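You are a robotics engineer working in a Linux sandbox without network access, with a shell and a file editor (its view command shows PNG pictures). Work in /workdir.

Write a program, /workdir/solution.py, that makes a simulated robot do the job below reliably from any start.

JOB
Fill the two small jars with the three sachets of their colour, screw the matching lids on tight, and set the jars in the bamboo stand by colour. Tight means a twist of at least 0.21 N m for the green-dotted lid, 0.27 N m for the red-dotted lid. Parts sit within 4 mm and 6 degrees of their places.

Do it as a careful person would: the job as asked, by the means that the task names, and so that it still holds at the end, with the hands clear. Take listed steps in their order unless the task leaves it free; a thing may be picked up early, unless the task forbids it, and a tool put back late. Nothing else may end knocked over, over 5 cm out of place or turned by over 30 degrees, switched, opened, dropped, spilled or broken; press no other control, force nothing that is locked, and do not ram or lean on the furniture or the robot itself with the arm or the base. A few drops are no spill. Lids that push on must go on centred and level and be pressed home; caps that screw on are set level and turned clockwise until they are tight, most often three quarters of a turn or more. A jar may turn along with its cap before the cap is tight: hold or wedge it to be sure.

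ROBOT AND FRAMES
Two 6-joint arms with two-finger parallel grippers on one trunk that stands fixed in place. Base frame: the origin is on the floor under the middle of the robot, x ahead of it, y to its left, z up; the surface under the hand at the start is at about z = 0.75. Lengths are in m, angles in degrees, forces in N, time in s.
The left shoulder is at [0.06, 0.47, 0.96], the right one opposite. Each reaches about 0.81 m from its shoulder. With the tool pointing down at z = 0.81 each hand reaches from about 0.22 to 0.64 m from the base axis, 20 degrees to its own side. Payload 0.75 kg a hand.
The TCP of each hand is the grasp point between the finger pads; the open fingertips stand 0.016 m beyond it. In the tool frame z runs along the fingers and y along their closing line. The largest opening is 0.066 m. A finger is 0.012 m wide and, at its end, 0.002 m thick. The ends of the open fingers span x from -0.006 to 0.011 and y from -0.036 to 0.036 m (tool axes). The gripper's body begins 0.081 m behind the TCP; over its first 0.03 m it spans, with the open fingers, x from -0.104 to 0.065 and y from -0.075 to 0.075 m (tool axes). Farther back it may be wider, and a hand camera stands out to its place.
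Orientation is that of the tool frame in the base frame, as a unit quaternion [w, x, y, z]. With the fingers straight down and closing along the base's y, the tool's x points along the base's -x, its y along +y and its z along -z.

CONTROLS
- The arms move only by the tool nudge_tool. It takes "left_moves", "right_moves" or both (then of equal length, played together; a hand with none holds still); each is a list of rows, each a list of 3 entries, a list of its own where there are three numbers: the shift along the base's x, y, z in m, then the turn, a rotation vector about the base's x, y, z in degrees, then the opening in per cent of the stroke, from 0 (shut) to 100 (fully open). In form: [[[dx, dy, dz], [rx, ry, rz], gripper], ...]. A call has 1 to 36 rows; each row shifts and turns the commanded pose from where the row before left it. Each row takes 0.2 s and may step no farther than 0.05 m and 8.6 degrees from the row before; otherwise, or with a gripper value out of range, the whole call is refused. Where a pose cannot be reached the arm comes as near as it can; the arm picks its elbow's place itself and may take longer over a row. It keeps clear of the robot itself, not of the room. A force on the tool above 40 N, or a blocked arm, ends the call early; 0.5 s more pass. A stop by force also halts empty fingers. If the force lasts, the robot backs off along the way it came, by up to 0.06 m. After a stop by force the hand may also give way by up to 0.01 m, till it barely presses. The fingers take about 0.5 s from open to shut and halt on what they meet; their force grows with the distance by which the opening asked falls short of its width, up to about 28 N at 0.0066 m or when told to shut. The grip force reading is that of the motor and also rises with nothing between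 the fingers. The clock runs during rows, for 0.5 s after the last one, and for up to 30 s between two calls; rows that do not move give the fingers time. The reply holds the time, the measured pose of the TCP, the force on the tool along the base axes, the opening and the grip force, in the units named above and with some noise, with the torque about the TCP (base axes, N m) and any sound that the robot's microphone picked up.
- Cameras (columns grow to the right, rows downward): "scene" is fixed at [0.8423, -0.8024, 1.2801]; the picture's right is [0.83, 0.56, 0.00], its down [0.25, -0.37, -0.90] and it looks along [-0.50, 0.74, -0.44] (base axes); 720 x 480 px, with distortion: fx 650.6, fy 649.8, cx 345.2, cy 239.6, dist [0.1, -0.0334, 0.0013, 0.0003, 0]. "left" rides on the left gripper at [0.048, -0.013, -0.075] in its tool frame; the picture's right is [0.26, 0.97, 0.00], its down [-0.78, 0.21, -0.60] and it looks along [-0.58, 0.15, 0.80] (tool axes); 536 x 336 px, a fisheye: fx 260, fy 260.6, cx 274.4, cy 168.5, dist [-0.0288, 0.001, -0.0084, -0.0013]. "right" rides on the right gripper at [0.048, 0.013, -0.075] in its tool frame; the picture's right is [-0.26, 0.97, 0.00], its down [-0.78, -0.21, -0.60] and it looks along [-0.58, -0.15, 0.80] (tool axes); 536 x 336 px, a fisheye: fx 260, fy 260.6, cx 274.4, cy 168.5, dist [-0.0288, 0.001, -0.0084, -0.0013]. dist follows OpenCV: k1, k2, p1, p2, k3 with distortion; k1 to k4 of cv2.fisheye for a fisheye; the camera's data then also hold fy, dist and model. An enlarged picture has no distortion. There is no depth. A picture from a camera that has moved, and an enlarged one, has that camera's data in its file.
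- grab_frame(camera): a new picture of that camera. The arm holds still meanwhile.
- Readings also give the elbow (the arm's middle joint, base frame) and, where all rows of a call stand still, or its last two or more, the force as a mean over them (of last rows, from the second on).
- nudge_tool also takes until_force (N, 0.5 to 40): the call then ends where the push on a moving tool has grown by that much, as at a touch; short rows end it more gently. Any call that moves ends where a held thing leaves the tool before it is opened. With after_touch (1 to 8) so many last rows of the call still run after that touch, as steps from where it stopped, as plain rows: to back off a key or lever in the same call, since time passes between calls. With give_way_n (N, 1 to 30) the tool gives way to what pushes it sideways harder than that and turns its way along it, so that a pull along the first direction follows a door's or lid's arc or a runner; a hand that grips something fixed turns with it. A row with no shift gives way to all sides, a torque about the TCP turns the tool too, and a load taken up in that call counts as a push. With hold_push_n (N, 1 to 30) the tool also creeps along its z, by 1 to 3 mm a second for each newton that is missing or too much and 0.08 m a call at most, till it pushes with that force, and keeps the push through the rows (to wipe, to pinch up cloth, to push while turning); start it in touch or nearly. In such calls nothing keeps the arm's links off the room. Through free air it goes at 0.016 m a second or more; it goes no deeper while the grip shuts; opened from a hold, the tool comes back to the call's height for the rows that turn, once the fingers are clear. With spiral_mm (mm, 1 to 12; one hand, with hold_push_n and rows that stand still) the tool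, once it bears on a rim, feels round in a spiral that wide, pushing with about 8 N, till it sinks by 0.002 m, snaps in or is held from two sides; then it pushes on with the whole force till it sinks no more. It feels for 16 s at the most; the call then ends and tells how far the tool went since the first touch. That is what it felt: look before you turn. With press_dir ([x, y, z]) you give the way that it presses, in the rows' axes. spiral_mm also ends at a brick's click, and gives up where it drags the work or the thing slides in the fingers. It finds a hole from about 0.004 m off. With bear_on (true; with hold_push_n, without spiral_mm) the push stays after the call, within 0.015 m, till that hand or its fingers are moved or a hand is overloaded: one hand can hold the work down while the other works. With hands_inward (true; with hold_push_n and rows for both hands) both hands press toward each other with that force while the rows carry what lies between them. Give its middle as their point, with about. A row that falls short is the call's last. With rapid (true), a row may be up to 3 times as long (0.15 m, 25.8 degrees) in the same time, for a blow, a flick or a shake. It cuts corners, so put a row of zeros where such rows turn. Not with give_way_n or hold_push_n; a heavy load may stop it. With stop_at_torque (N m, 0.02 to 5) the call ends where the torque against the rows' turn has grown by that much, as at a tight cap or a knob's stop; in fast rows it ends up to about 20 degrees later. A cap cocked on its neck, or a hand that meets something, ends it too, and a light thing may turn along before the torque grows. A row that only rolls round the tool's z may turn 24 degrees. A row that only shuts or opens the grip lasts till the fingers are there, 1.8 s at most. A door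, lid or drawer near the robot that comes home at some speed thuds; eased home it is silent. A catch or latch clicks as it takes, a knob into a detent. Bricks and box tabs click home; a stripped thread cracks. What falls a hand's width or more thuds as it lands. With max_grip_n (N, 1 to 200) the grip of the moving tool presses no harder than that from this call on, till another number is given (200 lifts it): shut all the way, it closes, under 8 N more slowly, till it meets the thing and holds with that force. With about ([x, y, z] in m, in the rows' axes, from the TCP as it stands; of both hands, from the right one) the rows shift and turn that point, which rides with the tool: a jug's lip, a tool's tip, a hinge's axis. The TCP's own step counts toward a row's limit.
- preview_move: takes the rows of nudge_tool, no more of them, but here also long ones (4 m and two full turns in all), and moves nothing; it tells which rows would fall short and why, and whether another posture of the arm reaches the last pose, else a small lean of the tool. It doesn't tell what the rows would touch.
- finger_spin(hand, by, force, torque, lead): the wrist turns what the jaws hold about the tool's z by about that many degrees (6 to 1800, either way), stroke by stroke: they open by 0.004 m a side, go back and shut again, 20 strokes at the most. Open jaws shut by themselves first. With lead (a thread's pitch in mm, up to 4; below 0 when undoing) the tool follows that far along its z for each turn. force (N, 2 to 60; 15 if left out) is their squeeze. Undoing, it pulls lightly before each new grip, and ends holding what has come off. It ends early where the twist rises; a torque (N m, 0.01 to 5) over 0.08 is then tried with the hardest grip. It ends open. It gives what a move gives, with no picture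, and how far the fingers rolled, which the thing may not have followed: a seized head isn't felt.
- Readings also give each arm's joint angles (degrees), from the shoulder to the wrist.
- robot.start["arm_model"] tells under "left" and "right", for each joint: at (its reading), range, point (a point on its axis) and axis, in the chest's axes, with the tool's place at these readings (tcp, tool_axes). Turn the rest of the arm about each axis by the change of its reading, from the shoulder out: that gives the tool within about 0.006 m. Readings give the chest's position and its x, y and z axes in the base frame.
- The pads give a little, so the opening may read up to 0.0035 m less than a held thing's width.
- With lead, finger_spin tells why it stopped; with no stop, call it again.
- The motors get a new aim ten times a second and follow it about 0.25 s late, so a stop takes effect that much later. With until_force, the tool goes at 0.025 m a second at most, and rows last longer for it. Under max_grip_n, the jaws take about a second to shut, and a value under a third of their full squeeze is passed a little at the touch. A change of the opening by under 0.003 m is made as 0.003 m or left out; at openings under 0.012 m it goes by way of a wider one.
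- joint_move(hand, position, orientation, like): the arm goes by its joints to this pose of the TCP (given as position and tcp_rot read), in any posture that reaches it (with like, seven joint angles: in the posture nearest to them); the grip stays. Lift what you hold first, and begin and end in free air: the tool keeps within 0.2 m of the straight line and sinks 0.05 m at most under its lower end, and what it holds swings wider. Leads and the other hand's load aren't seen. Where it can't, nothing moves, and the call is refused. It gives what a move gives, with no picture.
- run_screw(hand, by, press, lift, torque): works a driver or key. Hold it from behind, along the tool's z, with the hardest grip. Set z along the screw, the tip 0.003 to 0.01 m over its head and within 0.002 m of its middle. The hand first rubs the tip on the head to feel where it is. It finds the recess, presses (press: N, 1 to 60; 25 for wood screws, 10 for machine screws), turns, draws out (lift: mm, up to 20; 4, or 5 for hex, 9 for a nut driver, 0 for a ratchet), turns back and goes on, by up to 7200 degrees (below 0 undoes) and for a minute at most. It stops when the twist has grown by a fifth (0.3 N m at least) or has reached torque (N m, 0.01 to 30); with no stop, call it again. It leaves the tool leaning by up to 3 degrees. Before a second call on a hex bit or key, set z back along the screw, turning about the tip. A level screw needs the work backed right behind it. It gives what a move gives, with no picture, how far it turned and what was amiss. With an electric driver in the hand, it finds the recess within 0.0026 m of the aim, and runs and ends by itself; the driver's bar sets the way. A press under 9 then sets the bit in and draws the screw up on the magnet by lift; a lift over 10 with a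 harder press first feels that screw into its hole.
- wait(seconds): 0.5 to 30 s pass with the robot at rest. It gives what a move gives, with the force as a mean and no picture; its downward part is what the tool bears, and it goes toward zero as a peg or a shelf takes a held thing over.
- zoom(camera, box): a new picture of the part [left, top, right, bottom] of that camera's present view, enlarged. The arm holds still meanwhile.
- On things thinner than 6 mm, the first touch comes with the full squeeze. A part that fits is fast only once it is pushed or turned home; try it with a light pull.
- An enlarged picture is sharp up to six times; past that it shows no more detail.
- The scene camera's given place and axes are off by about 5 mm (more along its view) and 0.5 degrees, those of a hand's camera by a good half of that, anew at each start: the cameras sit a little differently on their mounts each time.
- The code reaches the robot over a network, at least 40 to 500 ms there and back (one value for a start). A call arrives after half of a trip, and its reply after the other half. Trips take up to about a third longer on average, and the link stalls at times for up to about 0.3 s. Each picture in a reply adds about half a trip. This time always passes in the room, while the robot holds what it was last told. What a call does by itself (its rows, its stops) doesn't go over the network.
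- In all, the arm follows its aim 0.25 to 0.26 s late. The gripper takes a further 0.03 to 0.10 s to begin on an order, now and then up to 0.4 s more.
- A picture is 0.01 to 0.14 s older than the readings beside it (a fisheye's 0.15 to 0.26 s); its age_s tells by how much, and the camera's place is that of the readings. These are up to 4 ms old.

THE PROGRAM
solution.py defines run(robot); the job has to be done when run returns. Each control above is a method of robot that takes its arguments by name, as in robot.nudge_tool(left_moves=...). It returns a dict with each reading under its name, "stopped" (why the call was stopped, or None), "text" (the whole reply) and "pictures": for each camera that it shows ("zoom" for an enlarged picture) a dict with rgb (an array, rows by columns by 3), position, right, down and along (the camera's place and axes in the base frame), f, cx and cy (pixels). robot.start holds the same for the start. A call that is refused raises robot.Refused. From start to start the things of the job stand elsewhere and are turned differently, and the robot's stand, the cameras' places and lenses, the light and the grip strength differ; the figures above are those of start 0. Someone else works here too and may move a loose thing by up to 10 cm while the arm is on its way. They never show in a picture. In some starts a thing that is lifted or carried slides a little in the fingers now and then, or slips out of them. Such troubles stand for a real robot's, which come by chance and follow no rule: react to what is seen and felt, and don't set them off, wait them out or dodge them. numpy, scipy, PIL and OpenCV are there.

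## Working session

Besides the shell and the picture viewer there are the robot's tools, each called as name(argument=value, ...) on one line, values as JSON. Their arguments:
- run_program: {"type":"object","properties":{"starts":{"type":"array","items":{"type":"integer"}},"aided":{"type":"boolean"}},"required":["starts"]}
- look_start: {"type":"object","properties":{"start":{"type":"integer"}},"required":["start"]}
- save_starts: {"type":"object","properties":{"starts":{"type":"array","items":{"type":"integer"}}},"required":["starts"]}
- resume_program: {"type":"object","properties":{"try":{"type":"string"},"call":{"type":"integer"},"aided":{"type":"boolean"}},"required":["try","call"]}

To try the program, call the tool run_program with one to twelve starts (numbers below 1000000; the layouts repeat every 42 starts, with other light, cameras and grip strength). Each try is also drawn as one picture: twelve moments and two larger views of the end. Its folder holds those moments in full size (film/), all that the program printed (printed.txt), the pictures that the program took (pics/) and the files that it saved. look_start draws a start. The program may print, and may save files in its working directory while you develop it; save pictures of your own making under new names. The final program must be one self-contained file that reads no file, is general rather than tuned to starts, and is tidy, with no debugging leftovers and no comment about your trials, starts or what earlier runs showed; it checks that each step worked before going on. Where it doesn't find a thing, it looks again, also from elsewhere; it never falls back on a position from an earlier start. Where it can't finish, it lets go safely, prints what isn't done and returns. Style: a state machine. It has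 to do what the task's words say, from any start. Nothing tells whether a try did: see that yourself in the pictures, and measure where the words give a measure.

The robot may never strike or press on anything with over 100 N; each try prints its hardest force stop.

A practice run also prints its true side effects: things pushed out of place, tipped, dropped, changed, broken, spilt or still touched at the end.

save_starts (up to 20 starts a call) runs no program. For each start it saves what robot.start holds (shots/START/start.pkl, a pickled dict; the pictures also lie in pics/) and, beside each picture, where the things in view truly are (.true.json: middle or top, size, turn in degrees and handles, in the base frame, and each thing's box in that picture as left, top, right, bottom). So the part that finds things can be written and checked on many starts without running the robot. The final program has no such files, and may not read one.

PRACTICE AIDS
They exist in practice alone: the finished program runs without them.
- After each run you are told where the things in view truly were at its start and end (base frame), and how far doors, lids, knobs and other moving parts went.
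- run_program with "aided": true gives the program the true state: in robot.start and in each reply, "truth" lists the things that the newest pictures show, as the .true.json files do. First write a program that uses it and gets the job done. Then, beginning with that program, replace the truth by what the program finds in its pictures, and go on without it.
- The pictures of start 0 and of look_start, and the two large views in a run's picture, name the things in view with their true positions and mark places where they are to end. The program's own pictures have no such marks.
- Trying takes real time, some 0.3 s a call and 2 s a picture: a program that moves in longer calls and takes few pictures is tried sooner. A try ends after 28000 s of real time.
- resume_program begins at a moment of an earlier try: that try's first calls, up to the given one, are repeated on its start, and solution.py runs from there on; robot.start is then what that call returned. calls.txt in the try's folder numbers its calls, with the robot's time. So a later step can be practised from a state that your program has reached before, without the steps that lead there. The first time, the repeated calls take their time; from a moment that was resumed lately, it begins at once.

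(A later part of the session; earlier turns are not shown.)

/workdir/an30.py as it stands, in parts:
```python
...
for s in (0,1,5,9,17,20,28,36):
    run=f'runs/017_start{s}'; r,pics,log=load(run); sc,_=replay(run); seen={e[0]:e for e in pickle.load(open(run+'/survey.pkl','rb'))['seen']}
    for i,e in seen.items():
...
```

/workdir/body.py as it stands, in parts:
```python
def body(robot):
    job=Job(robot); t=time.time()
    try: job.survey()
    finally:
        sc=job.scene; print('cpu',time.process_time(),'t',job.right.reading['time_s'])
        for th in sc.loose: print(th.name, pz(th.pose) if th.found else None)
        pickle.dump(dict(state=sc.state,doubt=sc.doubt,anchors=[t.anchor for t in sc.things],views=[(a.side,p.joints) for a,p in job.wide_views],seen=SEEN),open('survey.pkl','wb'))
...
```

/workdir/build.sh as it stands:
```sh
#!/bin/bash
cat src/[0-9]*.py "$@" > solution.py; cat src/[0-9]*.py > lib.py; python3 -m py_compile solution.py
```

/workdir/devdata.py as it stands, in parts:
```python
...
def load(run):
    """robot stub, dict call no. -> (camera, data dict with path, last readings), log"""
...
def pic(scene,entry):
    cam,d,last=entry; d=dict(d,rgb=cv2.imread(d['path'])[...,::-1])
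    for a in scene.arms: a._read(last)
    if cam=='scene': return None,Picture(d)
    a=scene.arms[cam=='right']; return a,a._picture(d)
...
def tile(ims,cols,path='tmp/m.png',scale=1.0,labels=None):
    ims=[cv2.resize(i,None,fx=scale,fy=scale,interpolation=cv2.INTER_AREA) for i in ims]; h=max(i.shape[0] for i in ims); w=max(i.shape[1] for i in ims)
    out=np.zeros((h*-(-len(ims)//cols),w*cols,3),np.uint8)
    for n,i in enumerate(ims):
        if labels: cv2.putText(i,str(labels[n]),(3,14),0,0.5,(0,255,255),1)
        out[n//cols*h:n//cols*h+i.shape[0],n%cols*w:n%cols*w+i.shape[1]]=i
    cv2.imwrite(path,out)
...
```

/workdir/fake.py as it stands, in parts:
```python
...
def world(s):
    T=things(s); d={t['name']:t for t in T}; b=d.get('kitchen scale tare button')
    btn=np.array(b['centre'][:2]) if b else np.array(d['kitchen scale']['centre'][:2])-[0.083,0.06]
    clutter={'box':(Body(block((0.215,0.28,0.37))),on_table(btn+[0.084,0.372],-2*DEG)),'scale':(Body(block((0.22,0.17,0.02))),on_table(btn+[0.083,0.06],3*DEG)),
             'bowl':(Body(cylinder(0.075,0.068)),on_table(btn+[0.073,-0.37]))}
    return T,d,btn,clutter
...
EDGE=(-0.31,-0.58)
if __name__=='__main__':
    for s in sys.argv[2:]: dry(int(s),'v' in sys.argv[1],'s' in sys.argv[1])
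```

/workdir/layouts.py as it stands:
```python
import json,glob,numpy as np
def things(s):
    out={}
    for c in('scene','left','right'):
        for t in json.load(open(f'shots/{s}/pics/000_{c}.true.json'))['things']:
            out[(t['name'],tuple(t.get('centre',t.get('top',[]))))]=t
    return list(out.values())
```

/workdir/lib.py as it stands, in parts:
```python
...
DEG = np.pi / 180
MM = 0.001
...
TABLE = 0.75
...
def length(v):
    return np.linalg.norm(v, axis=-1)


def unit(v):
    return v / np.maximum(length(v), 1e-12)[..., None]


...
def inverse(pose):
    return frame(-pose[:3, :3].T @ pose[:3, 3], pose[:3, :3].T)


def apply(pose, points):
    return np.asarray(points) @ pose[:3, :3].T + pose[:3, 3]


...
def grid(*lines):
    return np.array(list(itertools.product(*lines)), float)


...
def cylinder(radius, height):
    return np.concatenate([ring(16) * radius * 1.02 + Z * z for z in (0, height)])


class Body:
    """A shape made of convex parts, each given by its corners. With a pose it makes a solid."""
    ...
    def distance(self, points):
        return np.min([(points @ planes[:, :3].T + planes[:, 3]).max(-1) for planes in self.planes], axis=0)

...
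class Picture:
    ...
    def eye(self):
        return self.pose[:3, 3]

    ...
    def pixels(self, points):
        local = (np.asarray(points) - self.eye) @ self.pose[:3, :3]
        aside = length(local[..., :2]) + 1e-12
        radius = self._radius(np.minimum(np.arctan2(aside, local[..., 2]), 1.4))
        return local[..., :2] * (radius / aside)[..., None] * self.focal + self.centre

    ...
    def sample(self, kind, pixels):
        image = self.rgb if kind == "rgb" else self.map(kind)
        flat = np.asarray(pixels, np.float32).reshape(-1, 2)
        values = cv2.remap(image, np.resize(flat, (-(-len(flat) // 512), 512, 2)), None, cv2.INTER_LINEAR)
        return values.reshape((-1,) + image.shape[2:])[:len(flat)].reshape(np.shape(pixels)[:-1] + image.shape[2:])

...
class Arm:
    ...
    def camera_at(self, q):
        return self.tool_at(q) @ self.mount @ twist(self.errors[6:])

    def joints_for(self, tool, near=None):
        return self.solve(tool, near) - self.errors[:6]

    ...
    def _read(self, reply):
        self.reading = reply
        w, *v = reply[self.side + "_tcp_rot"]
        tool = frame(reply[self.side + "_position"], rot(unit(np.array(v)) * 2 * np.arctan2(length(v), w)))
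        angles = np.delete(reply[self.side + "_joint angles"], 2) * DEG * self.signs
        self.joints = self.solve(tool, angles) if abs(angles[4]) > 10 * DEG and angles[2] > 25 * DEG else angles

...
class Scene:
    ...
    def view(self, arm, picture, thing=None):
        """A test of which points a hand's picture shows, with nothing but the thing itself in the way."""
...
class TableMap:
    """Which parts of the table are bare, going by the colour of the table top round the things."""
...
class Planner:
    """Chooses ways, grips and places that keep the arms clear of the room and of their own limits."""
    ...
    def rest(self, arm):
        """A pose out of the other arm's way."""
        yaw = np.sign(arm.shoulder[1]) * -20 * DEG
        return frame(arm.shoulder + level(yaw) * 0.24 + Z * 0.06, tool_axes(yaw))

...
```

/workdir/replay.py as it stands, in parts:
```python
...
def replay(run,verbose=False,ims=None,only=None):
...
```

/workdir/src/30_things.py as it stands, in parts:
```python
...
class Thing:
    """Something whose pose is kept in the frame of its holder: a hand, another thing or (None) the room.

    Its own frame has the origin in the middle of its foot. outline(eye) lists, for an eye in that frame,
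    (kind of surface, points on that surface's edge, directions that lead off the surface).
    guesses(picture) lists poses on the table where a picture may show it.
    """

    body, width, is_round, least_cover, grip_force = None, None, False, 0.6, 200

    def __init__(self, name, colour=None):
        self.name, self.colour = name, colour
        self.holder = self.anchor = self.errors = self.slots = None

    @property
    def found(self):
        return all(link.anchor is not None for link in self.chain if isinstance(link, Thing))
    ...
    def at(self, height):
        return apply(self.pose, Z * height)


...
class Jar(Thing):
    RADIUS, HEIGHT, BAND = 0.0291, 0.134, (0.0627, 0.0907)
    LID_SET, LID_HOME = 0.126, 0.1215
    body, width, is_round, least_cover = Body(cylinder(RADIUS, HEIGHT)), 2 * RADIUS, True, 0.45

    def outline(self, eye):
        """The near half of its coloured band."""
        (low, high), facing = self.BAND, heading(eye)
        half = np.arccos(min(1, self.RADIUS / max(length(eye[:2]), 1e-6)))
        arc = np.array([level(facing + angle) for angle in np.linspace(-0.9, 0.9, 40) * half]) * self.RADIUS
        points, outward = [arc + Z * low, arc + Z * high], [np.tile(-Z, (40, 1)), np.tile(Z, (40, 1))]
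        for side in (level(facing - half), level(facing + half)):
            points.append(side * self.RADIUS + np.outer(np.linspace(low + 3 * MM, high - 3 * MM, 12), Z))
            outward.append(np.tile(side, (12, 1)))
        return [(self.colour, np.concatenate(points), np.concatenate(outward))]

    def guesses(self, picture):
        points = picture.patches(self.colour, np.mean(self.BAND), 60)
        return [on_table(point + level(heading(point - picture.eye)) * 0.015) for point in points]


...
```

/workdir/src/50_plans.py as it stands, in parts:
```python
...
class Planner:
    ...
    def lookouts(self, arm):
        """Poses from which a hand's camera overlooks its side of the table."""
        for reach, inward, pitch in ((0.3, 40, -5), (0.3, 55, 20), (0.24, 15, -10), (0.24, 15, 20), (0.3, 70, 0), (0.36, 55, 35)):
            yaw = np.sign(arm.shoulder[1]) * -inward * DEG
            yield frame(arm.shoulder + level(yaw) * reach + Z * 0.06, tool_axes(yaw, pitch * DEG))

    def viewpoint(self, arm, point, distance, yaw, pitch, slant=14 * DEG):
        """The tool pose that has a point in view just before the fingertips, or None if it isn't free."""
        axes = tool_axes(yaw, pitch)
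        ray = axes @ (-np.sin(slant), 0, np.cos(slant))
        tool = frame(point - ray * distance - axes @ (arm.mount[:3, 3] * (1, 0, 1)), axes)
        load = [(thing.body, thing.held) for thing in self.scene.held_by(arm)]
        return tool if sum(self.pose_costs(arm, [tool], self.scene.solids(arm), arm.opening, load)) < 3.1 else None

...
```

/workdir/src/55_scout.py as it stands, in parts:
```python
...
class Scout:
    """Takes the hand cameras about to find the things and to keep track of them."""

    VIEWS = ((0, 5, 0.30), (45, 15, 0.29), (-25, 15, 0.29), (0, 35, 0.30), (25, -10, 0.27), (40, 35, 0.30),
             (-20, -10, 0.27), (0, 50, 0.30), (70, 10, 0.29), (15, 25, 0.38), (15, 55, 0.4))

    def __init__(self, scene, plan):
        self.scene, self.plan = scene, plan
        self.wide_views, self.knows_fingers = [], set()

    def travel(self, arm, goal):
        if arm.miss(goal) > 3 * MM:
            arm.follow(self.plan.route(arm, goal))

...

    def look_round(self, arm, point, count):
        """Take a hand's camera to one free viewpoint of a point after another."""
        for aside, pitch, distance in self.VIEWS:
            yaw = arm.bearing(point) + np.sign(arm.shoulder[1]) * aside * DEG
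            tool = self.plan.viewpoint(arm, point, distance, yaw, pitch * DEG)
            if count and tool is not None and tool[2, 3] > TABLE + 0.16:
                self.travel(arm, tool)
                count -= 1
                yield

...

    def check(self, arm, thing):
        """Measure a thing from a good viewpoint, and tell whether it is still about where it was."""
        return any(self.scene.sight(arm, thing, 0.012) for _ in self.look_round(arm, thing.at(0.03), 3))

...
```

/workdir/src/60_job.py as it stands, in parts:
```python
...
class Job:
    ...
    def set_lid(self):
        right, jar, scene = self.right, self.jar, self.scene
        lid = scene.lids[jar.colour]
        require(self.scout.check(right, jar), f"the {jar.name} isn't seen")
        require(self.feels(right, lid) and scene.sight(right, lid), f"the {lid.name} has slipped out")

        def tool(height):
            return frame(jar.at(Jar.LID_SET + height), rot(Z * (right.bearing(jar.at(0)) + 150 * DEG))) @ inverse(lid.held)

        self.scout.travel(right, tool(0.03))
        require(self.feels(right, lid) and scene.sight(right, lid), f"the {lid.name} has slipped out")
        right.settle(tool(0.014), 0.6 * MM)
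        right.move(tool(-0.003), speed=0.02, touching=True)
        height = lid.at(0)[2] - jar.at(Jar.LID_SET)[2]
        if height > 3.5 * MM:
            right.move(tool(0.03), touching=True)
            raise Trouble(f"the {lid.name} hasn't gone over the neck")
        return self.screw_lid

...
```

```bash
cd /workdir && python3 - <<'EOF'
p='/workdir/src/55_scout.py'; s=open(p).read()
s=s.replace('''    VIEWS = ((0, 5, 0.30), (45, 15, 0.29), (-25, 15, 0.29), (0, 35, 0.30), (25, -10, 0.27), (40, 35, 0.30),
             (-20, -10, 0.27), (0, 50, 0.30), (70, 10, 0.29), (15, 25, 0.38), (15, 55, 0.4))
''','''    # A view is (how far the hand is turned outward, its pitch, the distance, the angle between the fingers and the ray).
    VIEWS = ((0, 5, 0.30, 14), (45, 15, 0.29, 14), (-25, 15, 0.29, 14), (0, 35, 0.30, 14), (25, -10, 0.27, 14),
             (40, 35, 0.30, 14), (-20, -10, 0.27, 14), (0, 50, 0.30, 14), (70, 10, 0.29, 14), (15, 25, 0.38, 14),
             (15, 55, 0.4, 14))
    VIEWS_PAST_LID = ((-110, 20, 0.28, 8), (-60, 20, 0.28, 8), (0, 25, 0.28, 8), (-60, 35, 0.3, 8), (0, 40, 0.32, 8))
''')
s=s.replace('''    def look_round(self, arm, point, count):''','''    def look_round(self, arm, point, count, views=VIEWS):''')
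s=s.replace('''for aside, pitch, distance in self.VIEWS:''','''for aside, pitch, distance, slant in views:''').replace("yaw, pitch * DEG)","yaw, pitch * DEG, slant * DEG)")
s=s.replace('''    def check(self, arm, thing):''','''    def check(self, arm, thing, views=VIEWS):''').replace("self.look_round(arm, thing.at(0.03), 3))","self.look_round(arm, thing.at(thing.eye_level), 3, views))")
open(p,'w').write(s)
p='/workdir/src/50_plans.py'; s=open(p).read()
s=s.replace("yaw, pitch, slant=14 * DEG):","yaw, pitch, slant):").replace("The tool pose that has a point in view just before the fingertips, or None if it isn't free.","The tool pose that has a point in view at a slant to the fingers, or None if it isn't free.")
open(p,'w').write(s)
p='/workdir/src/30_things.py'; s=open(p).read()
s=s.replace("body, width, is_round, least_cover, grip_force = None, None, False, 0.6, 200","body = width = None\n    is_round, least_cover, grip_force, eye_level = False, 0.6, 200, 0.02")
s=s.replace("body, width, is_round, least_cover = Body(cylinder(RADIUS, HEIGHT)), 2 * RADIUS, True, 0.45","body, width = Body(cylinder(RADIUS, HEIGHT)), 2 * RADIUS\n    is_round, least_cover, eye_level = True, 0.45, np.mean(BAND)")
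open(p,'w').write(s)
p='/workdir/src/60_job.py'; s=open(p).read()
s=s.replace("self.scout.check(right, jar)","self.scout.check(right, jar, Scout.VIEWS_PAST_LID)")
open(p,'w').write(s)
EOF
./build.sh; export OMP_NUM_THREADS=1; python3 fake.py v 2 | tail -22; (python3 fake.py - $(seq 0 2 38) > tmp/f0.txt 2>&1 & python3 fake.py - $(seq 1 2 39) > tmp/f1.txt 2>&1; wait; cat tmp/f0.txt tmp/f1.txt | sort -n | cut -c1-200)
```

```text
choose_step green jar 5.1s [ 480. -495.    0.] y-3 L [-58.  43. 115.  27. -64. -10.] R [ 59.  19.  87.   0.  74. -90.]
take_jar green jar 0.2s [ 480. -495.   25.] y-3 L [-20. -22. 120.   0.  82.  -0.] R [ -3.  33. 147.   0. -83.   0.]
choose_step green jar 0.0s [ 480. -495.   25.] y-3 L [-20. -22. 120.   0.  82.  -0.] R [ -3.  33. 147.   0. -83.   0.]
put_jar green jar 4.5s [375. -45.   0.] y102 L [-20. -22. 120.   0.  82.  -0.] R [ 26.  48. 103. -82. -78.  29.]
choose_step green jar 0.0s [375. -45.   0.] y102 L [-20. -22. 120.   0.  82.  -0.] R [ 26.  48. 103. -82. -78.  29.]
steady_jar green jar 0.1s [375. -45.   0.] y102 L [-59.  46. 106.   0. -56.  -0.] R [ 20. -22. 120.   0.  82.   0.]
pick_lid green jar 0.0s [375. -45.   0.] y102 L [-59.  46. 106.   0. -56.  -0.] R [ 36.  19. 120.   0.  41.   0.]
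set_lid green jar 0.1s [375. -45.   0.] y102 L [-59.  46. 106.   0. -56.  -0.] R [  53.   39.   63.    0.   78. -150.]
screw_lid green jar 0.0s [375. -45.   0.] y102 L [-59.  41. 118.   0. -63.  -0.] R [ 53.  37.  56.   0.  86. -93.]
choose_step green jar 0.1s [375. -45.   0.] y102 L [-59.  41. 118.   0. -63.  -0.] R [ 53.  37.  56.   0.  86. -93.]
take_jar green jar 0.3s [375. -45.  25.] y109 L [-20. -22. 120.   0.  82.   0.] R [ 31.  47.  94. -85. -78.  39.]
choose_step green jar 0.0s [375. -45.  25.] y109 L [-20. -22. 120.   0.  82.   0.] R [ 31.  47.  94. -85. -78.  39.]
put_jar green jar 0.0s [375. -45.  25.] y109 L [-20. -22. 120.   0.  82.   0.] R [ 31.  47.  94. -85. -78.  39.]
      not shown left stand 0.23
stand_jar green jar 0.1s [ 511. -151.    6.] y35 L [-54.  24.  97.   0.   9.  -0.] R [ 35.  37. 129.   0. -71.   0.]
choose_step red jar 0.0s [285. -90.   0.] y80 L [-54.  24.  97.   0.   9.  -0.] R [ 35.  37. 129.   0. -71.   0.]
take_jar red jar 0.3s [285. -90.  25.] y80 L [-20. -22. 120.   0.  82.   0.] R [ 43.  34. 138. -38. -77.   5.]
choose_step red jar 0.0s [285. -90.  25.] y80 L [-20. -22. 120.   0.  82.   0.] R [ 43.  34. 138. -38. -77.   5.]
put_jar red jar 0.0s [285. -90.  25.] y80 L [-20. -22. 120.   0.  82.   0.] R [ 43.  34. 138. -38. -77.   5.]
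stand_jar red jar 0.1s [433. -99.   6.] y45 L [-57.  16.  94.  -0.  36.  -0.] R [ 45.  38. 134.   0. -76.   0.]
choose_step red jar 0.0s [433. -99.   6.] y45 L [-57.  16.  94.  -0.  36.  -0.] R [ 45.  38. 134.   0. -76.   0.]
2 done takG putG takR putR steR takG putG steG takG putG staG takR putR staR cpu 19 slowest 5.1 sim 627 {}
0 done takG putG takR putR steR takG putG steG takR putR staR takG putG staG cpu 16 slowest 3.8 sim 663 {'box': (0, 'take_jar', 'left'), 'bowl': (-2, 'stand_jar', 'right')}
1 done takG putG takR putR steR takR putR takG putG steG takR putR staR takG putG staG cpu 28 slowest 7.7 sim 658 {'bowl': (-11, 'take_jar', 'right')}
2 done takG putG takR putR steR takG putG steG takG putG staG takR putR staR cpu 19 slowest 5.1 sim 627 {}
3 done takG putG takR putR steR takG putG steG takR putR staR takG putG staG cpu 21 slowest 5.7 sim 650 {'box': (-32, 'take_jar', 'left'), 'bowl': (-2, 'stand_jar', 'right')}
4 done takG putG takR putR steR takG putG steG takR putR staR takG putG staG cpu 16 slowest 4.4 sim 627 {}
5 FAIL takG putG takR putR steR takG putG takG putG takG putG takG putG takG putG takG putG takG putG takG putG takG putG takG putG takG cpu 28 slowest 1.4 sim 601 {}
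6 FAIL takG cpu 1 slowest 0.3 sim 67 {}
6 TROUBLE present_jar the right arm has no free way
7 done takG putG takR putR steR takR putR takG putG steG takR putR staR takG putG staG cpu 17 slowest 2.5 sim 662 {}
8 done takG putG takR putR steR takG putG steG takG putG staG takR putR staR cpu 12 slowest 3.1 sim 631 {'box': (11, 'pick_sachet', 'left')}
9 done takG putG takR putR steR takR putR takG putG steG takR putR staR takG putG staG cpu 26 slowest 6.1 sim 675 {'bowl': (-1, 'stand_jar', 'right')}
10 done takG putG takR putR steR takG putG steG takR putR staR takG putG staG cpu 13 slowest 4.4 sim 636 {'box': (8, 'pick_sachet', 'left'), 'bowl': (4, 'stand_jar', 'right')}
11 done takR putR takG putG steG takR putR steR takG putG staG takR putR staR cpu 18 slowest 4.7 sim 638 {}
12 FAIL takG cpu 1 slowest 0.2 sim 62 {}
12 TROUBLE present_jar the right arm has no free way
13 done takG putG takR putR steR takG putG steG takR putR staR takG putG staG cpu 17 slowest 4.8 sim 644 {'box': (7, 'pick_sachet', 'left')}
14 done takG putG takR putR steR takG putG steG takG putG staG takR putR staR cpu 24 slowest 8.7 sim 627 {'bowl': (-2, 'stand_jar', 'right')}
15 done takG putG takR putR steR takG putG steG takR putR staR takG putG staG cpu 15 slowest 3.0 sim 647 {'box': (-26, 'pick_sachet', 'left')}
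16 done takR putR takG putG steG takR putR steR takG putG staG takR putR staR cpu 16 slowest 3.9 sim 634 {}
17 done takG putG takR putR steR takR putR takG putG steG takG putG staG takR putR staR cpu 21 slowest 3.8 sim 666 {}
18 done takG putG takR putR steR takG putG steG takG putG staG takR putR staR cpu 19 slowest 4.8 sim 621 {}
19 done takR putR takG putG steG takG putG takR putR steR takG putG staG takR putR staR cpu 23 slowest 8.7 sim 663 {'bowl': (-15, 'put_jar', 'right')}
20 done takG putG takR putR steR takG putG steG takR putR staR takG putG staG cpu 14 slowest 4.9 sim 634 {'bowl': (9, 'stand_jar', 'right')}
21 done takG putG takR putR steR takG putG steG takR putR staR takG putG staG cpu 22 slowest 5.4 sim 637 {'bowl': (0, 'stand_jar', 'right')}
22 done takG putG takR putR steR takG putG steG takG putG staG takR putR staR cpu 16 slowest 4.7 sim 635 {'box': (3, 'pick_sachet', 'left')}
23 done takG putG takR putR steR takR putR takG putG steG takG putG staG takR putR staR cpu 16 slowest 6.2 sim 666 {}
24 done takG putG takR putR steR takG putG steG takG putG staG takR putR staR cpu 26 slowest 8.6 sim 641 {'box': (-61, 'steady_jar', 'left'), 'bowl': (-6, 'stand_jar', 'right')}
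25 done takG putG takR putR steR takG putG steG takR putR staR takG putG staG cpu 22 slowest 5.6 sim 621 {}
26 done takG putG takR putR steR takR putR takG putG steG takG putG staG takR putR staR cpu 16 slowest 6.7 sim 674 {}
27 done takG putG takR putR steR takG putG steG takG putG staG takR putR staR cpu 15 slowest 4.1 sim 639 {'box': (-8, 'pick_sachet', 'left')}
28 done takG putG takR putR steR takG putG steG takG putG staG takR putR staR cpu 26 slowest 8.9 sim 654 {'box': (-84, 'steady_jar', 'left'), 'bowl': (3, 'put_jar', 'right')}
29 done takG putG takR putR steR takR putR takG putG steG takR putR staR takG putG staG cpu 23 slowest 9.4 sim 660 {}
30 done takG putG takR putR steR takG putG steG takR putR staR takG putG staG cpu 23 slowest 5.6 sim 642 {'bowl': (2, 'stand_jar', 'right')}
31 done takG putG takR putR steR takG putG steG takR putR staR takG putG staG cpu 12 slowest 3.1 sim 624 {}
32 done takG putG takR putR steR takG putG steG takG putG staG takR putR staR cpu 18 slowest 4.6 sim 649 {}
33 done takG putG takR putR steR takG putG steG takR putR staR takG putG staG cpu 20 slowest 6.7 sim 648 {'bowl': (-9, 'stand_jar', 'right')}
34 done takG putG takR putR steR takG putG steG takR putR staR takG putG staG cpu 15 slowest 2.9 sim 637 {'box': (-14, 'take_jar', 'left'), 'bowl': (-9, 'stand_jar', 'right')}
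35 done takG putG takR putR steR takG putG steG takR putR staR takG putG staG cpu 20 slowest 7.1 sim 651 {'box': (-15, 'pick_sachet', 'left')}
36 FAIL takG putG takR putR steR takG putG takG putG takG putG takG putG takG putG takG putG takG putG takG putG takG putG takG putG takG cpu 55 slowest 3.3 sim 603 {'box': (0, 'pick_sachet', 'left')}
37 done takG putG takR putR steR takG putG steG takR putR staR takG putG staG cpu 22 slowest 8.8 sim 643 {'box': (-37, 'steady_jar', 'left')}
38 done takG putG takR putR steR takG putG steG takR putR staR takG putG staG cpu 22 slowest 6.6 sim 638 {}
39 done takG putG takR putR steR takG putG steG takR putR staR takG putG staG cpu 18 slowest 4.6 sim 631 {}
```

```bash
cd /workdir && cat > an33.py <<'EOF'
from replay import *
import fake
def scene_of(run):
    r,pics,log=load(run); sc,_=replay(run); views=[pic(sc,pics[i]) for i in sorted(pics) if pics[i][1]['kind']!='zoom']
    for a in sc.arms: a._read(r.start); a.joints=a.joints_for(Planner(sc).rest(a))
    return sc,views
if __name__=='__main__':
    ims=[]
    for s in (0,1,5,9,17,20,36):
        sc,views=scene_of(f'runs/017_start{s}'); t=TableMap(sc,views)
        im=cv2.cvtColor(np.clip((t.room>0)*80+t.room*2000,0,255).astype(np.uint8),cv2.COLOR_GRAY2BGR)[::-1,::-1]; im=cv2.resize(im,None,fx=4,fy=4,interpolation=0)
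        px=lambda p: np.stack([(0.695-p[:,1])*400,(0.845-p[:,0])*400],1).astype(np.int32)
        T,d,btn,cl=fake.world(s)
        for b,p in list(cl.values())+[(x.body,x.pose) for x in sc.loose]: cv2.polylines(im,[cv2.convexHull(px(apply(p,b.points)))],True,(0,0,255))
        ims.append(im)
    tile(ims,3,labels=(0,1,5,9,17,20,36))
EOF
python3 an33.py
```

```text
(no output)
```

View /workdir/tmp/m.png

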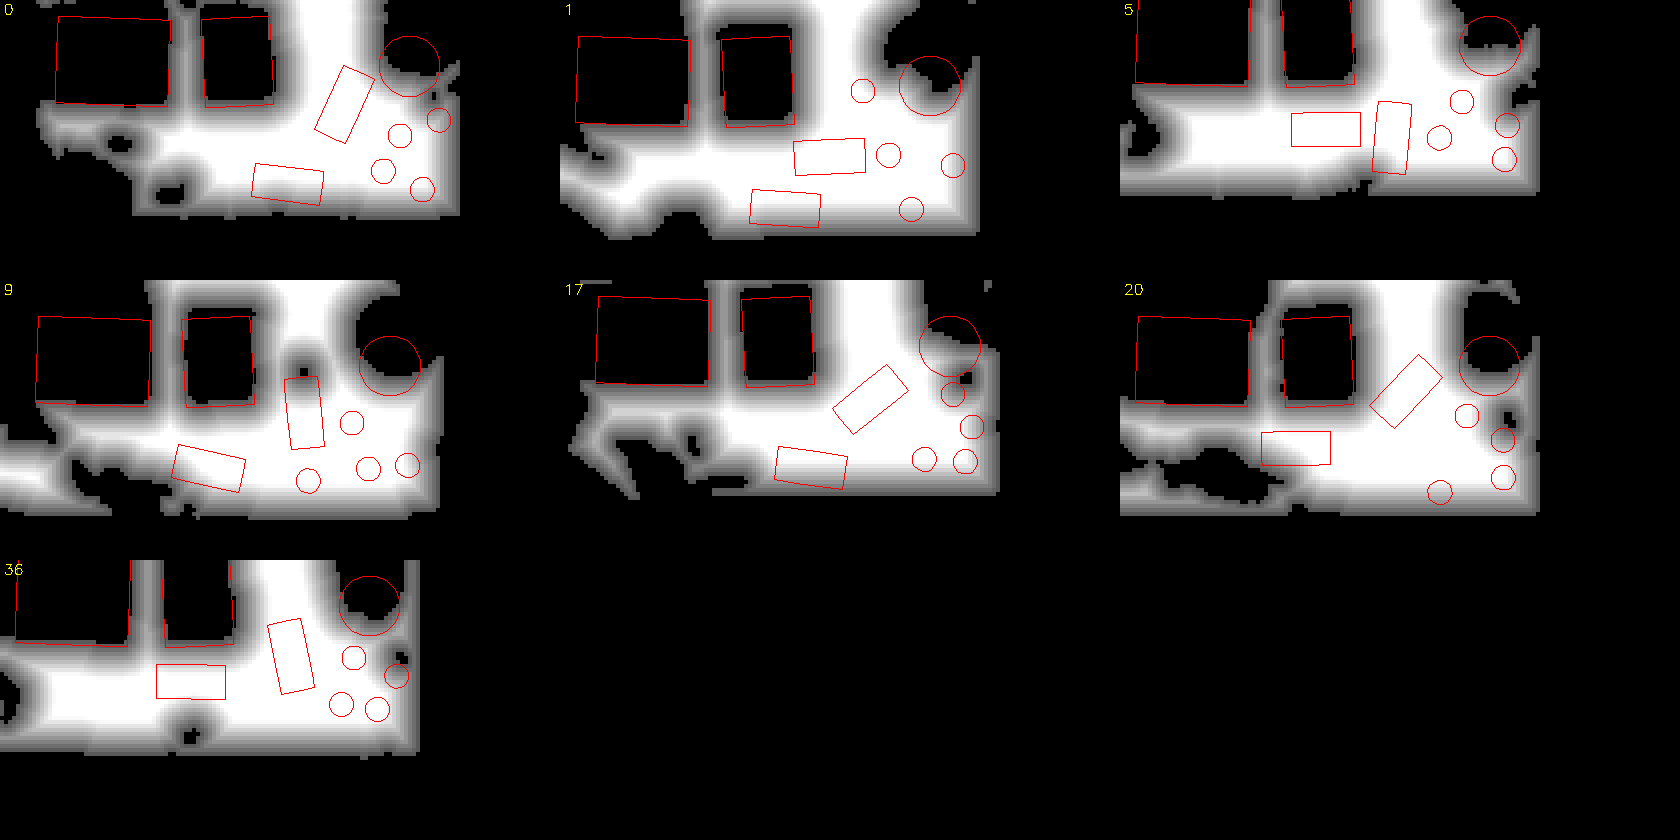

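```bash
cd /workdir && cat > an34.py <<'EOF'
from devdata import *
ims=[]
for s in (9,20,17,36):
    r,pics,log=load(f'runs/017_start{s}'); w=[i for i in sorted(pics) if pics[i][1]['kind']!='zoom']
    L=[i for i in w if pics[i][0]=='left']; R=[i for i in w if pics[i][0]=='right']
    ims+=[cv2.imread(pics[i][1]['path']) for i in (L[0],L[-5],R[-5])]
tile(ims,3)
EOF
python3 an34.py
```

```text
(no output)
```

View /workdir/tmp/m.png

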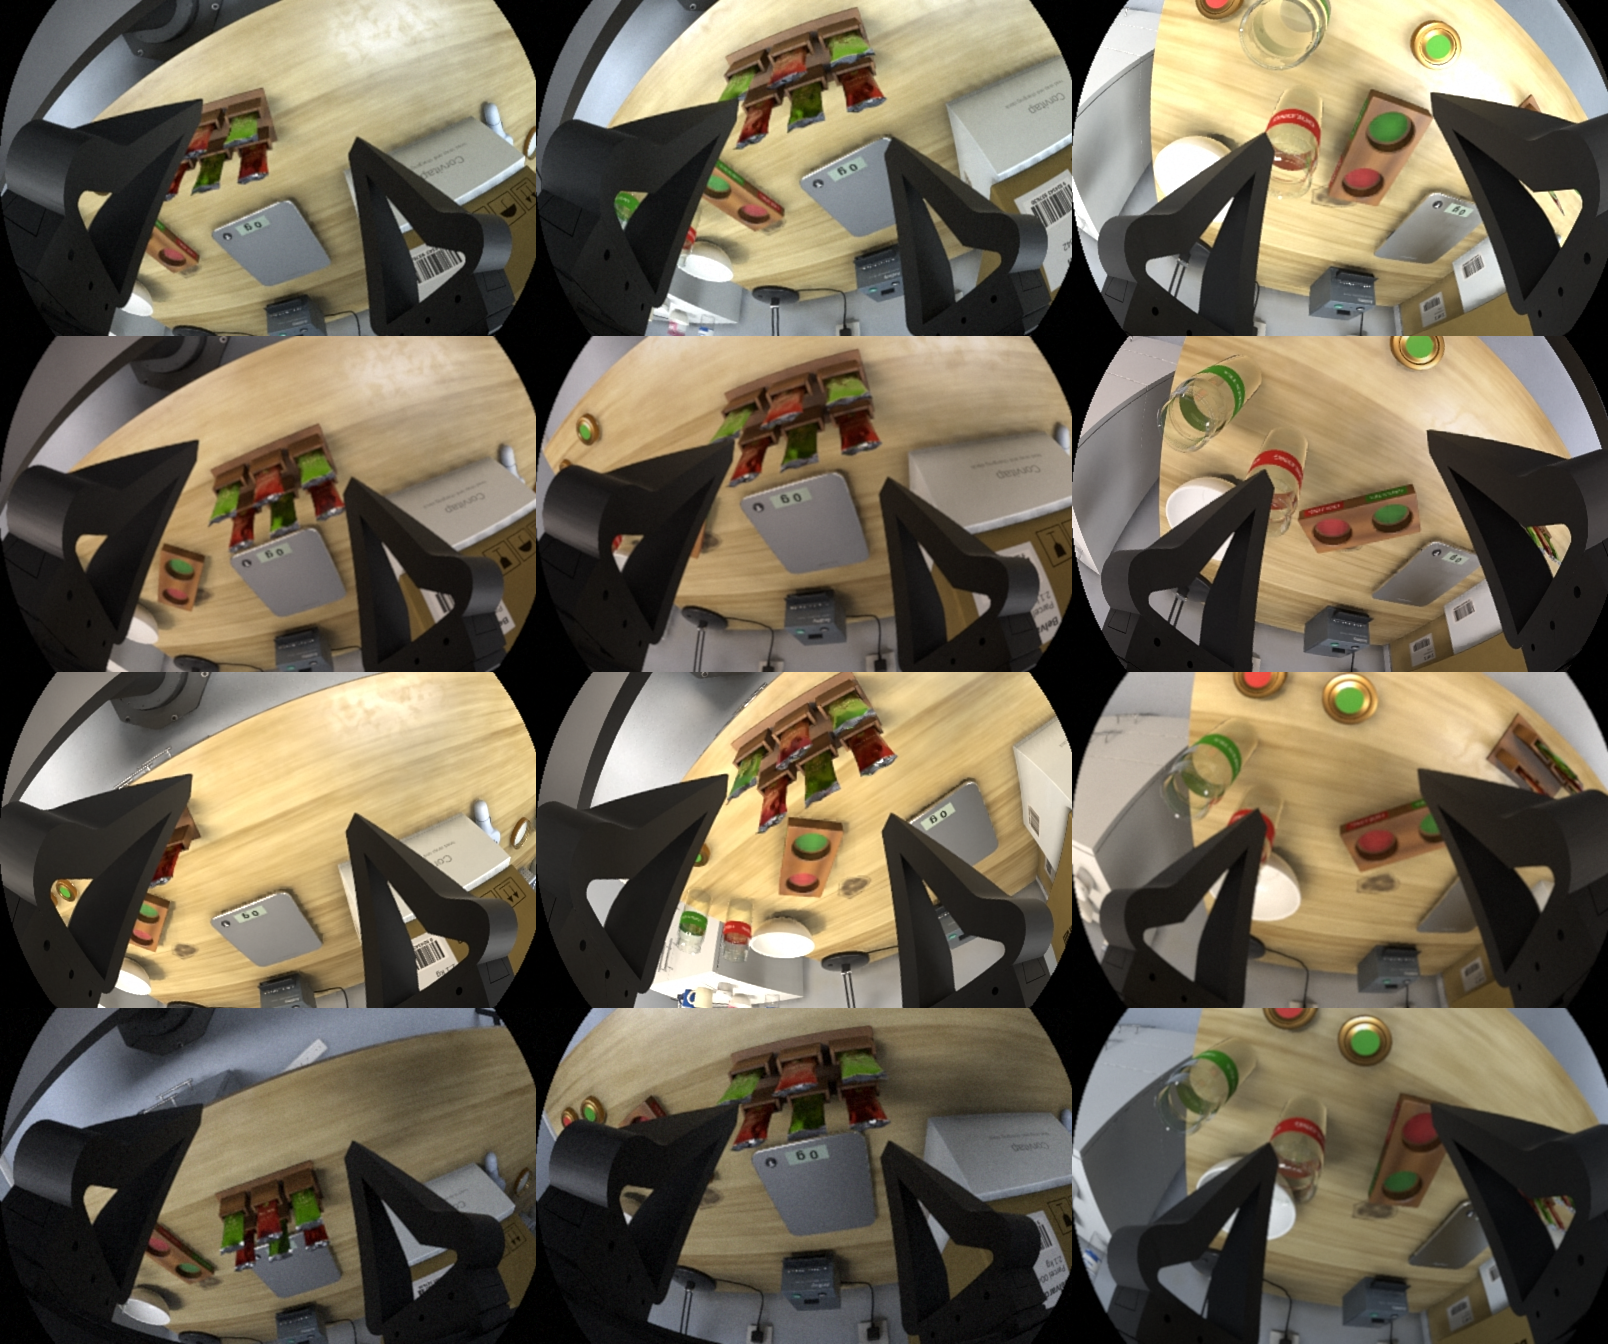

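```bash
cd /workdir && cat > src/45_table.py <<'EOF'
class TableMap:
    """Where the table is bare, and where low or tall clutter may stand.

    A place is free at some height if the cameras have seen the table top's colour through it.
    """

    CELL, LOW_CLUTTER = 0.01, 0.08
    LINES = np.arange(0.1, 0.9, CELL), np.arange(-0.7, 0.7, CELL)

    def __init__(self, scene, views):
        cells, shape = grid(*self.LINES, [TABLE]), [len(line) for line in self.LINES]
        near = np.min([thing.body.distance(apply(inverse(thing.pose), cells + Z * MM)) for thing in scene.loose], 0)
        heights, votes = (0, 0.06, 0.11), np.zeros((3, len(cells)))
        for arm, picture in views:
            picture.pose = arm.camera_at(picture.joints)
            in_view, tints = scene.view(arm, picture), np.diff(np.log(picture.sample("rgb", picture.pixels(cells)) + 10))
            seen = in_view(cells) & (unit(picture.eye - cells)[:, 2] > 0.3)
            round_things = seen & (near > 0.015) & (near < 0.04)
            if round_things.sum() > 20:
                vote = seen * np.where(length(tints - np.median(tints[round_things], 0)) < 0.14, 3, -1)
                for layer, height in zip(votes, heights):
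                    behind = picture.eye + (cells - picture.eye) / (1 - height / (picture.eye[2] - TABLE))
                    layer += self._at(vote.reshape(shape), behind)
        bare = self._cleaned((votes[0] > 0) | (near < 0.008), shape)
        table = cv2.fillConvexPoly(np.zeros_like(bare), cv2.convexHull(cv2.findNonZero(bare)), 1)
        covered = self._cleaned(votes[0] < 0, shape) & (1 - bare) & cv2.erode(table, np.ones((7, 7)))
        low = self._cleaned(votes[1] < 0, shape) & (self._depths(covered) > -0.045)
        tall = self._cleaned(votes[2] < 0, shape) & covered & low
        self.room, self.low, self.tall = self._depths(bare), self._depths(low), self._depths(tall)

    @staticmethod
    def _cleaned(mask, shape):
        return cv2.medianBlur(mask.astype(np.uint8).reshape(shape), 5)

    def _depths(self, mask):
        """How deep each cell lies in a region; below zero outside it."""
        inside, outside = (cv2.distanceTransform(part, cv2.DIST_L2, 5) for part in (mask, 1 - mask))
        return np.clip(np.where(mask, inside - 0.5, 0.5 - outside) * self.CELL, -1, 1)

    def _at(self, layer, points):
        return layer[tuple(np.clip(np.round((points[..., i] - line[0]) / self.CELL).astype(int), 0, len(line) - 1)
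                           for i, line in enumerate(self.LINES))]

    def room_at(self, points):
        """How far bare table stretches round each point."""
        return self._at(self.room, points)

    def cost(self, solids):
        """The cost of coming near clutter. It is never prohibitive, since the map is on the safe side."""
        points = np.concatenate([apply(pose, body.points) for body, pose in solids])
        low = np.minimum(self._at(self.low, points), TABLE + self.LOW_CLUTTER - points[:, 2])
        return max(0.0, max(low.max(), self._at(self.tall, points).max()) / 0.006 + 3) ** 2 / 2


EOF
./build.sh; cat > an33.py <<'EOF'
from replay import *
import fake,sys
def scene_of(run):
    r,pics,log=load(run); sc,_=replay(run); views=[pic(sc,pics[i]) for i in sorted(pics) if pics[i][1]['kind']!='zoom']
    for a in sc.arms: a._read(r.start); a.joints=a.joints_for(Planner(sc).rest(a))
    return sc,views
def mapimage(t,sc,s,k=4):
    im=np.stack([(t.room>0)*150+(t.tall>0)*255,(t.room>0)*150+(t.low>0)*100*(t.tall<=0),(t.room>0)*150*(t.low<=0)],-1).clip(0,255).astype(np.uint8)[::-1,::-1]; im=cv2.resize(im,None,fx=k,fy=k,interpolation=0)
    px=lambda p: np.stack([(0.695-p[:,1])*100*k,(0.895-p[:,0])*100*k],1).astype(np.int32)
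    T,d,btn,cl=fake.world(s)
    for b,p in list(cl.values())+[(x.body,x.pose) for x in sc.loose]: cv2.polylines(im,[cv2.convexHull(px(apply(p,b.points)))],True,(0,0,255))
    return im
if __name__=='__main__':
    ims=[]
    for s in (0,1,5,9,17,20,36):
        sc,views=scene_of(f'runs/017_start{s}'); t=TableMap(sc,views); ims.append(mapimage(t,sc,s))
    tile(ims,3,labels=(0,1,5,9,17,20,36))
EOF
python3 an33.py
```

```text
(no output)
```

View /workdir/tmp/m.png

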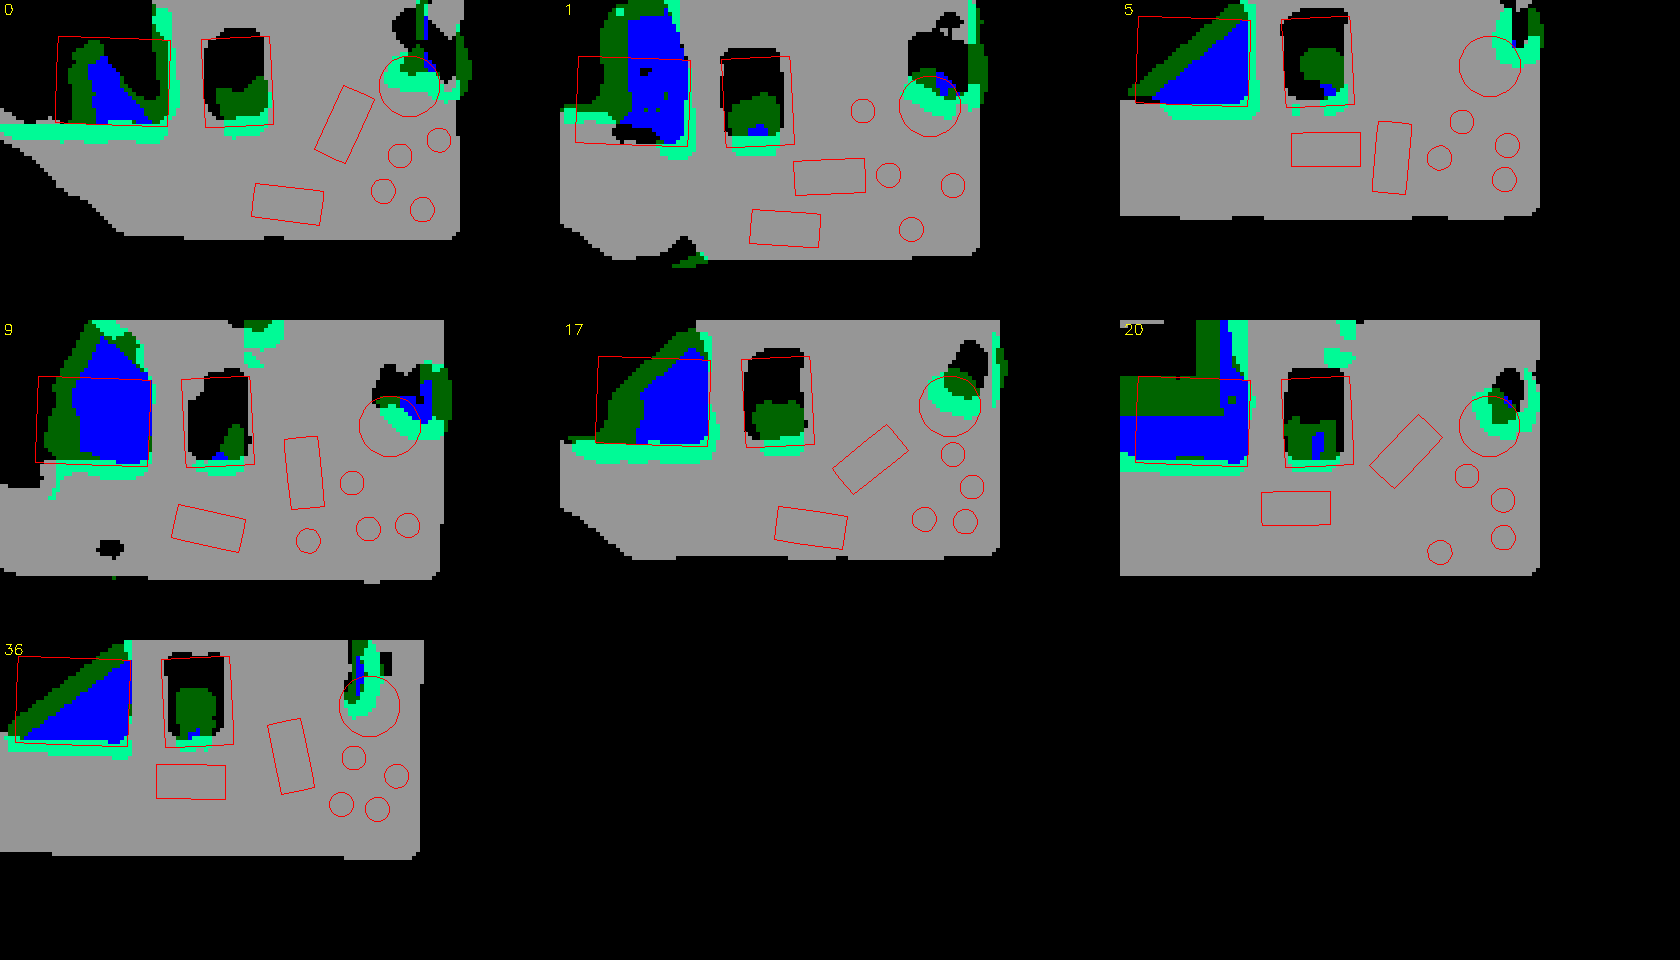

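```bash
cd /workdir && cat > an35.py <<'EOF'
from an33 import *
ims=[]
for s in (0,5,9,17,20,36):
    sc,views=scene_of(f'runs/017_start{s}'); T,d,btn,cl=fake.world(s); c=cl['bowl'][1][:3,3]
    g=grid(np.arange(0.13,-0.13,-0.002),np.arange(0.13,-0.13,-0.002),[0.066])+c; row=[]
    for a,p in [v for v in views if v[0].side=='right'][-7:]:
        p.pose=a.camera_at(p.joints); im=(p.sample('rgb',p.pixels(g))*(0.45+0.55*sc.view(a,p)(g))[:,None]).reshape(130,130,3)[...,::-1].astype(np.uint8).copy()
        im=cv2.resize(im,None,fx=1.6,fy=1.6); cv2.circle(im,(104,104),60,(0,0,255)); row.append(im)
    ims+=row+[row[0]*0]*(7-len(row))
tile(ims,7)
EOF
python3 an35.py
```

```text
(no output)
```

View /workdir/tmp/m.png

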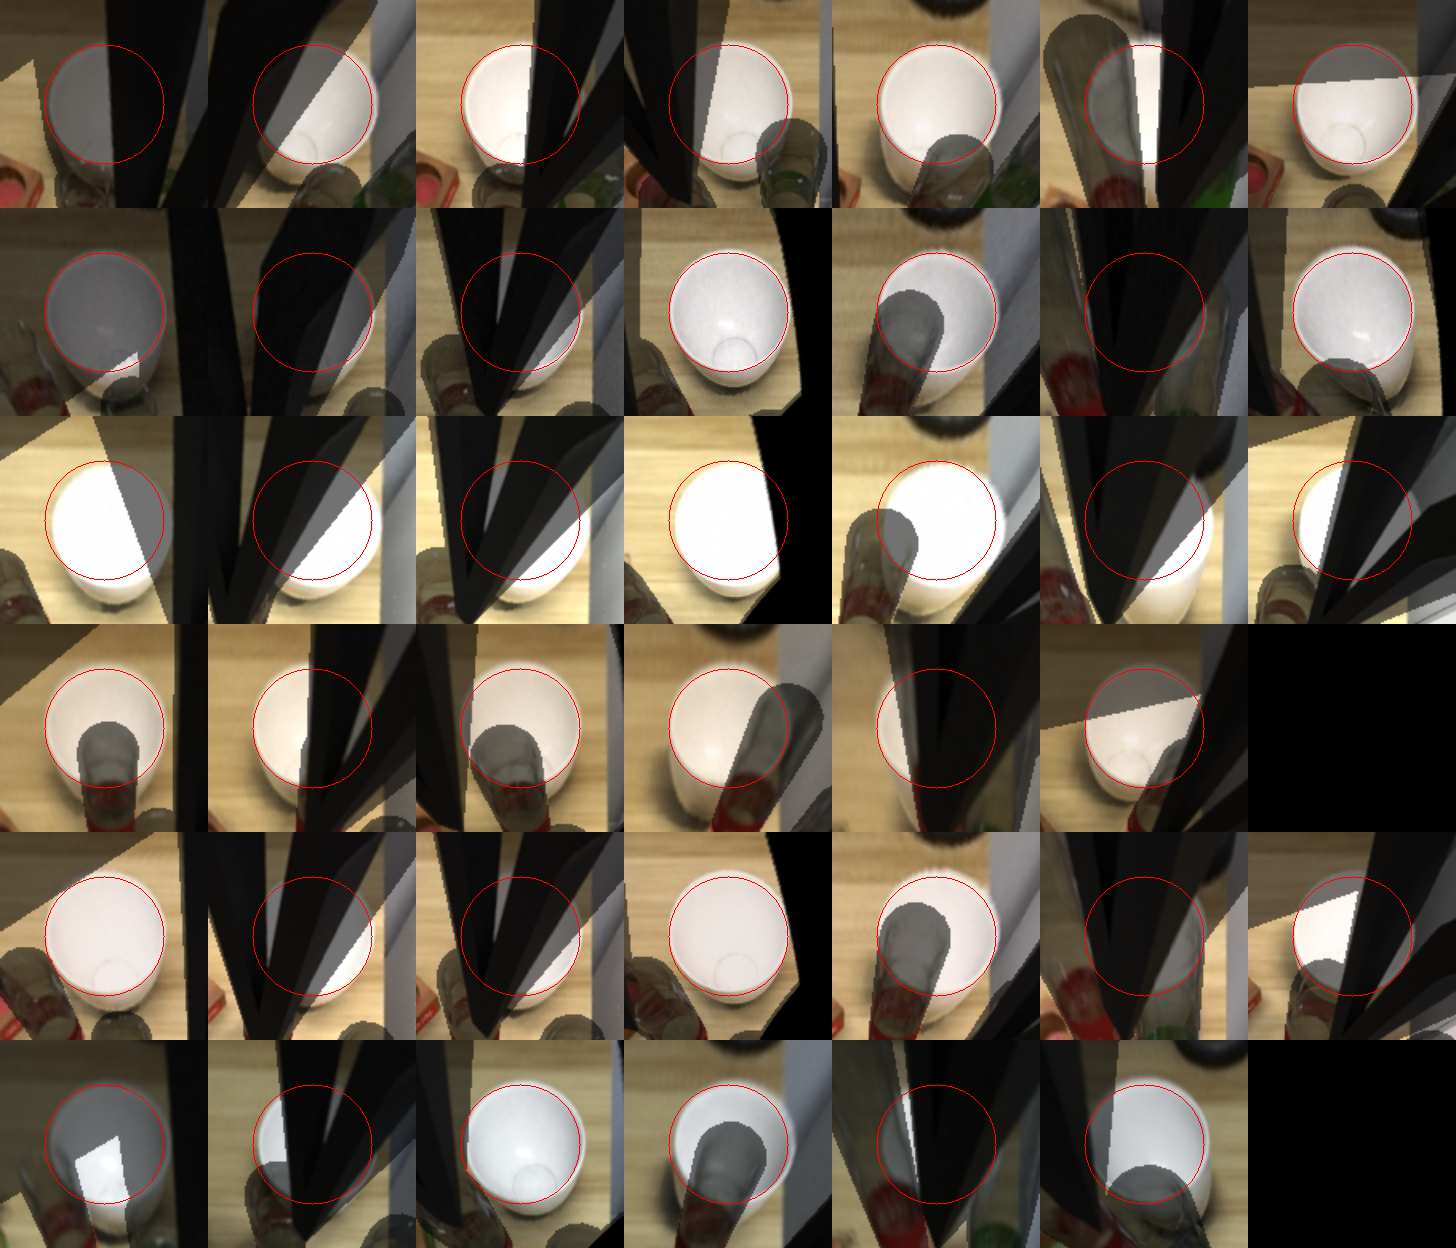

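```bash
cd /workdir && sed -i 's/heights, votes = (0, 0.06, 0.11)/heights, votes = (0, 0.065, 0.11)/; s/low = self._cleaned(votes\[1\] < 0, shape) & (self._depths(covered) > -0.045)/low = self._cleaned(votes[1] < 0, shape) \& table/; s/covered = self._cleaned(votes\[0\] < 0, shape) & (1 - bare) & cv2.erode(table, np.ones((7, 7)))/table = cv2.erode(table, np.ones((5, 5)))/; s/& covered & low/\& low \& (1 - bare)/' src/45_table.py && ./build.sh && python3 an33.py
```

```text
(no output)
```

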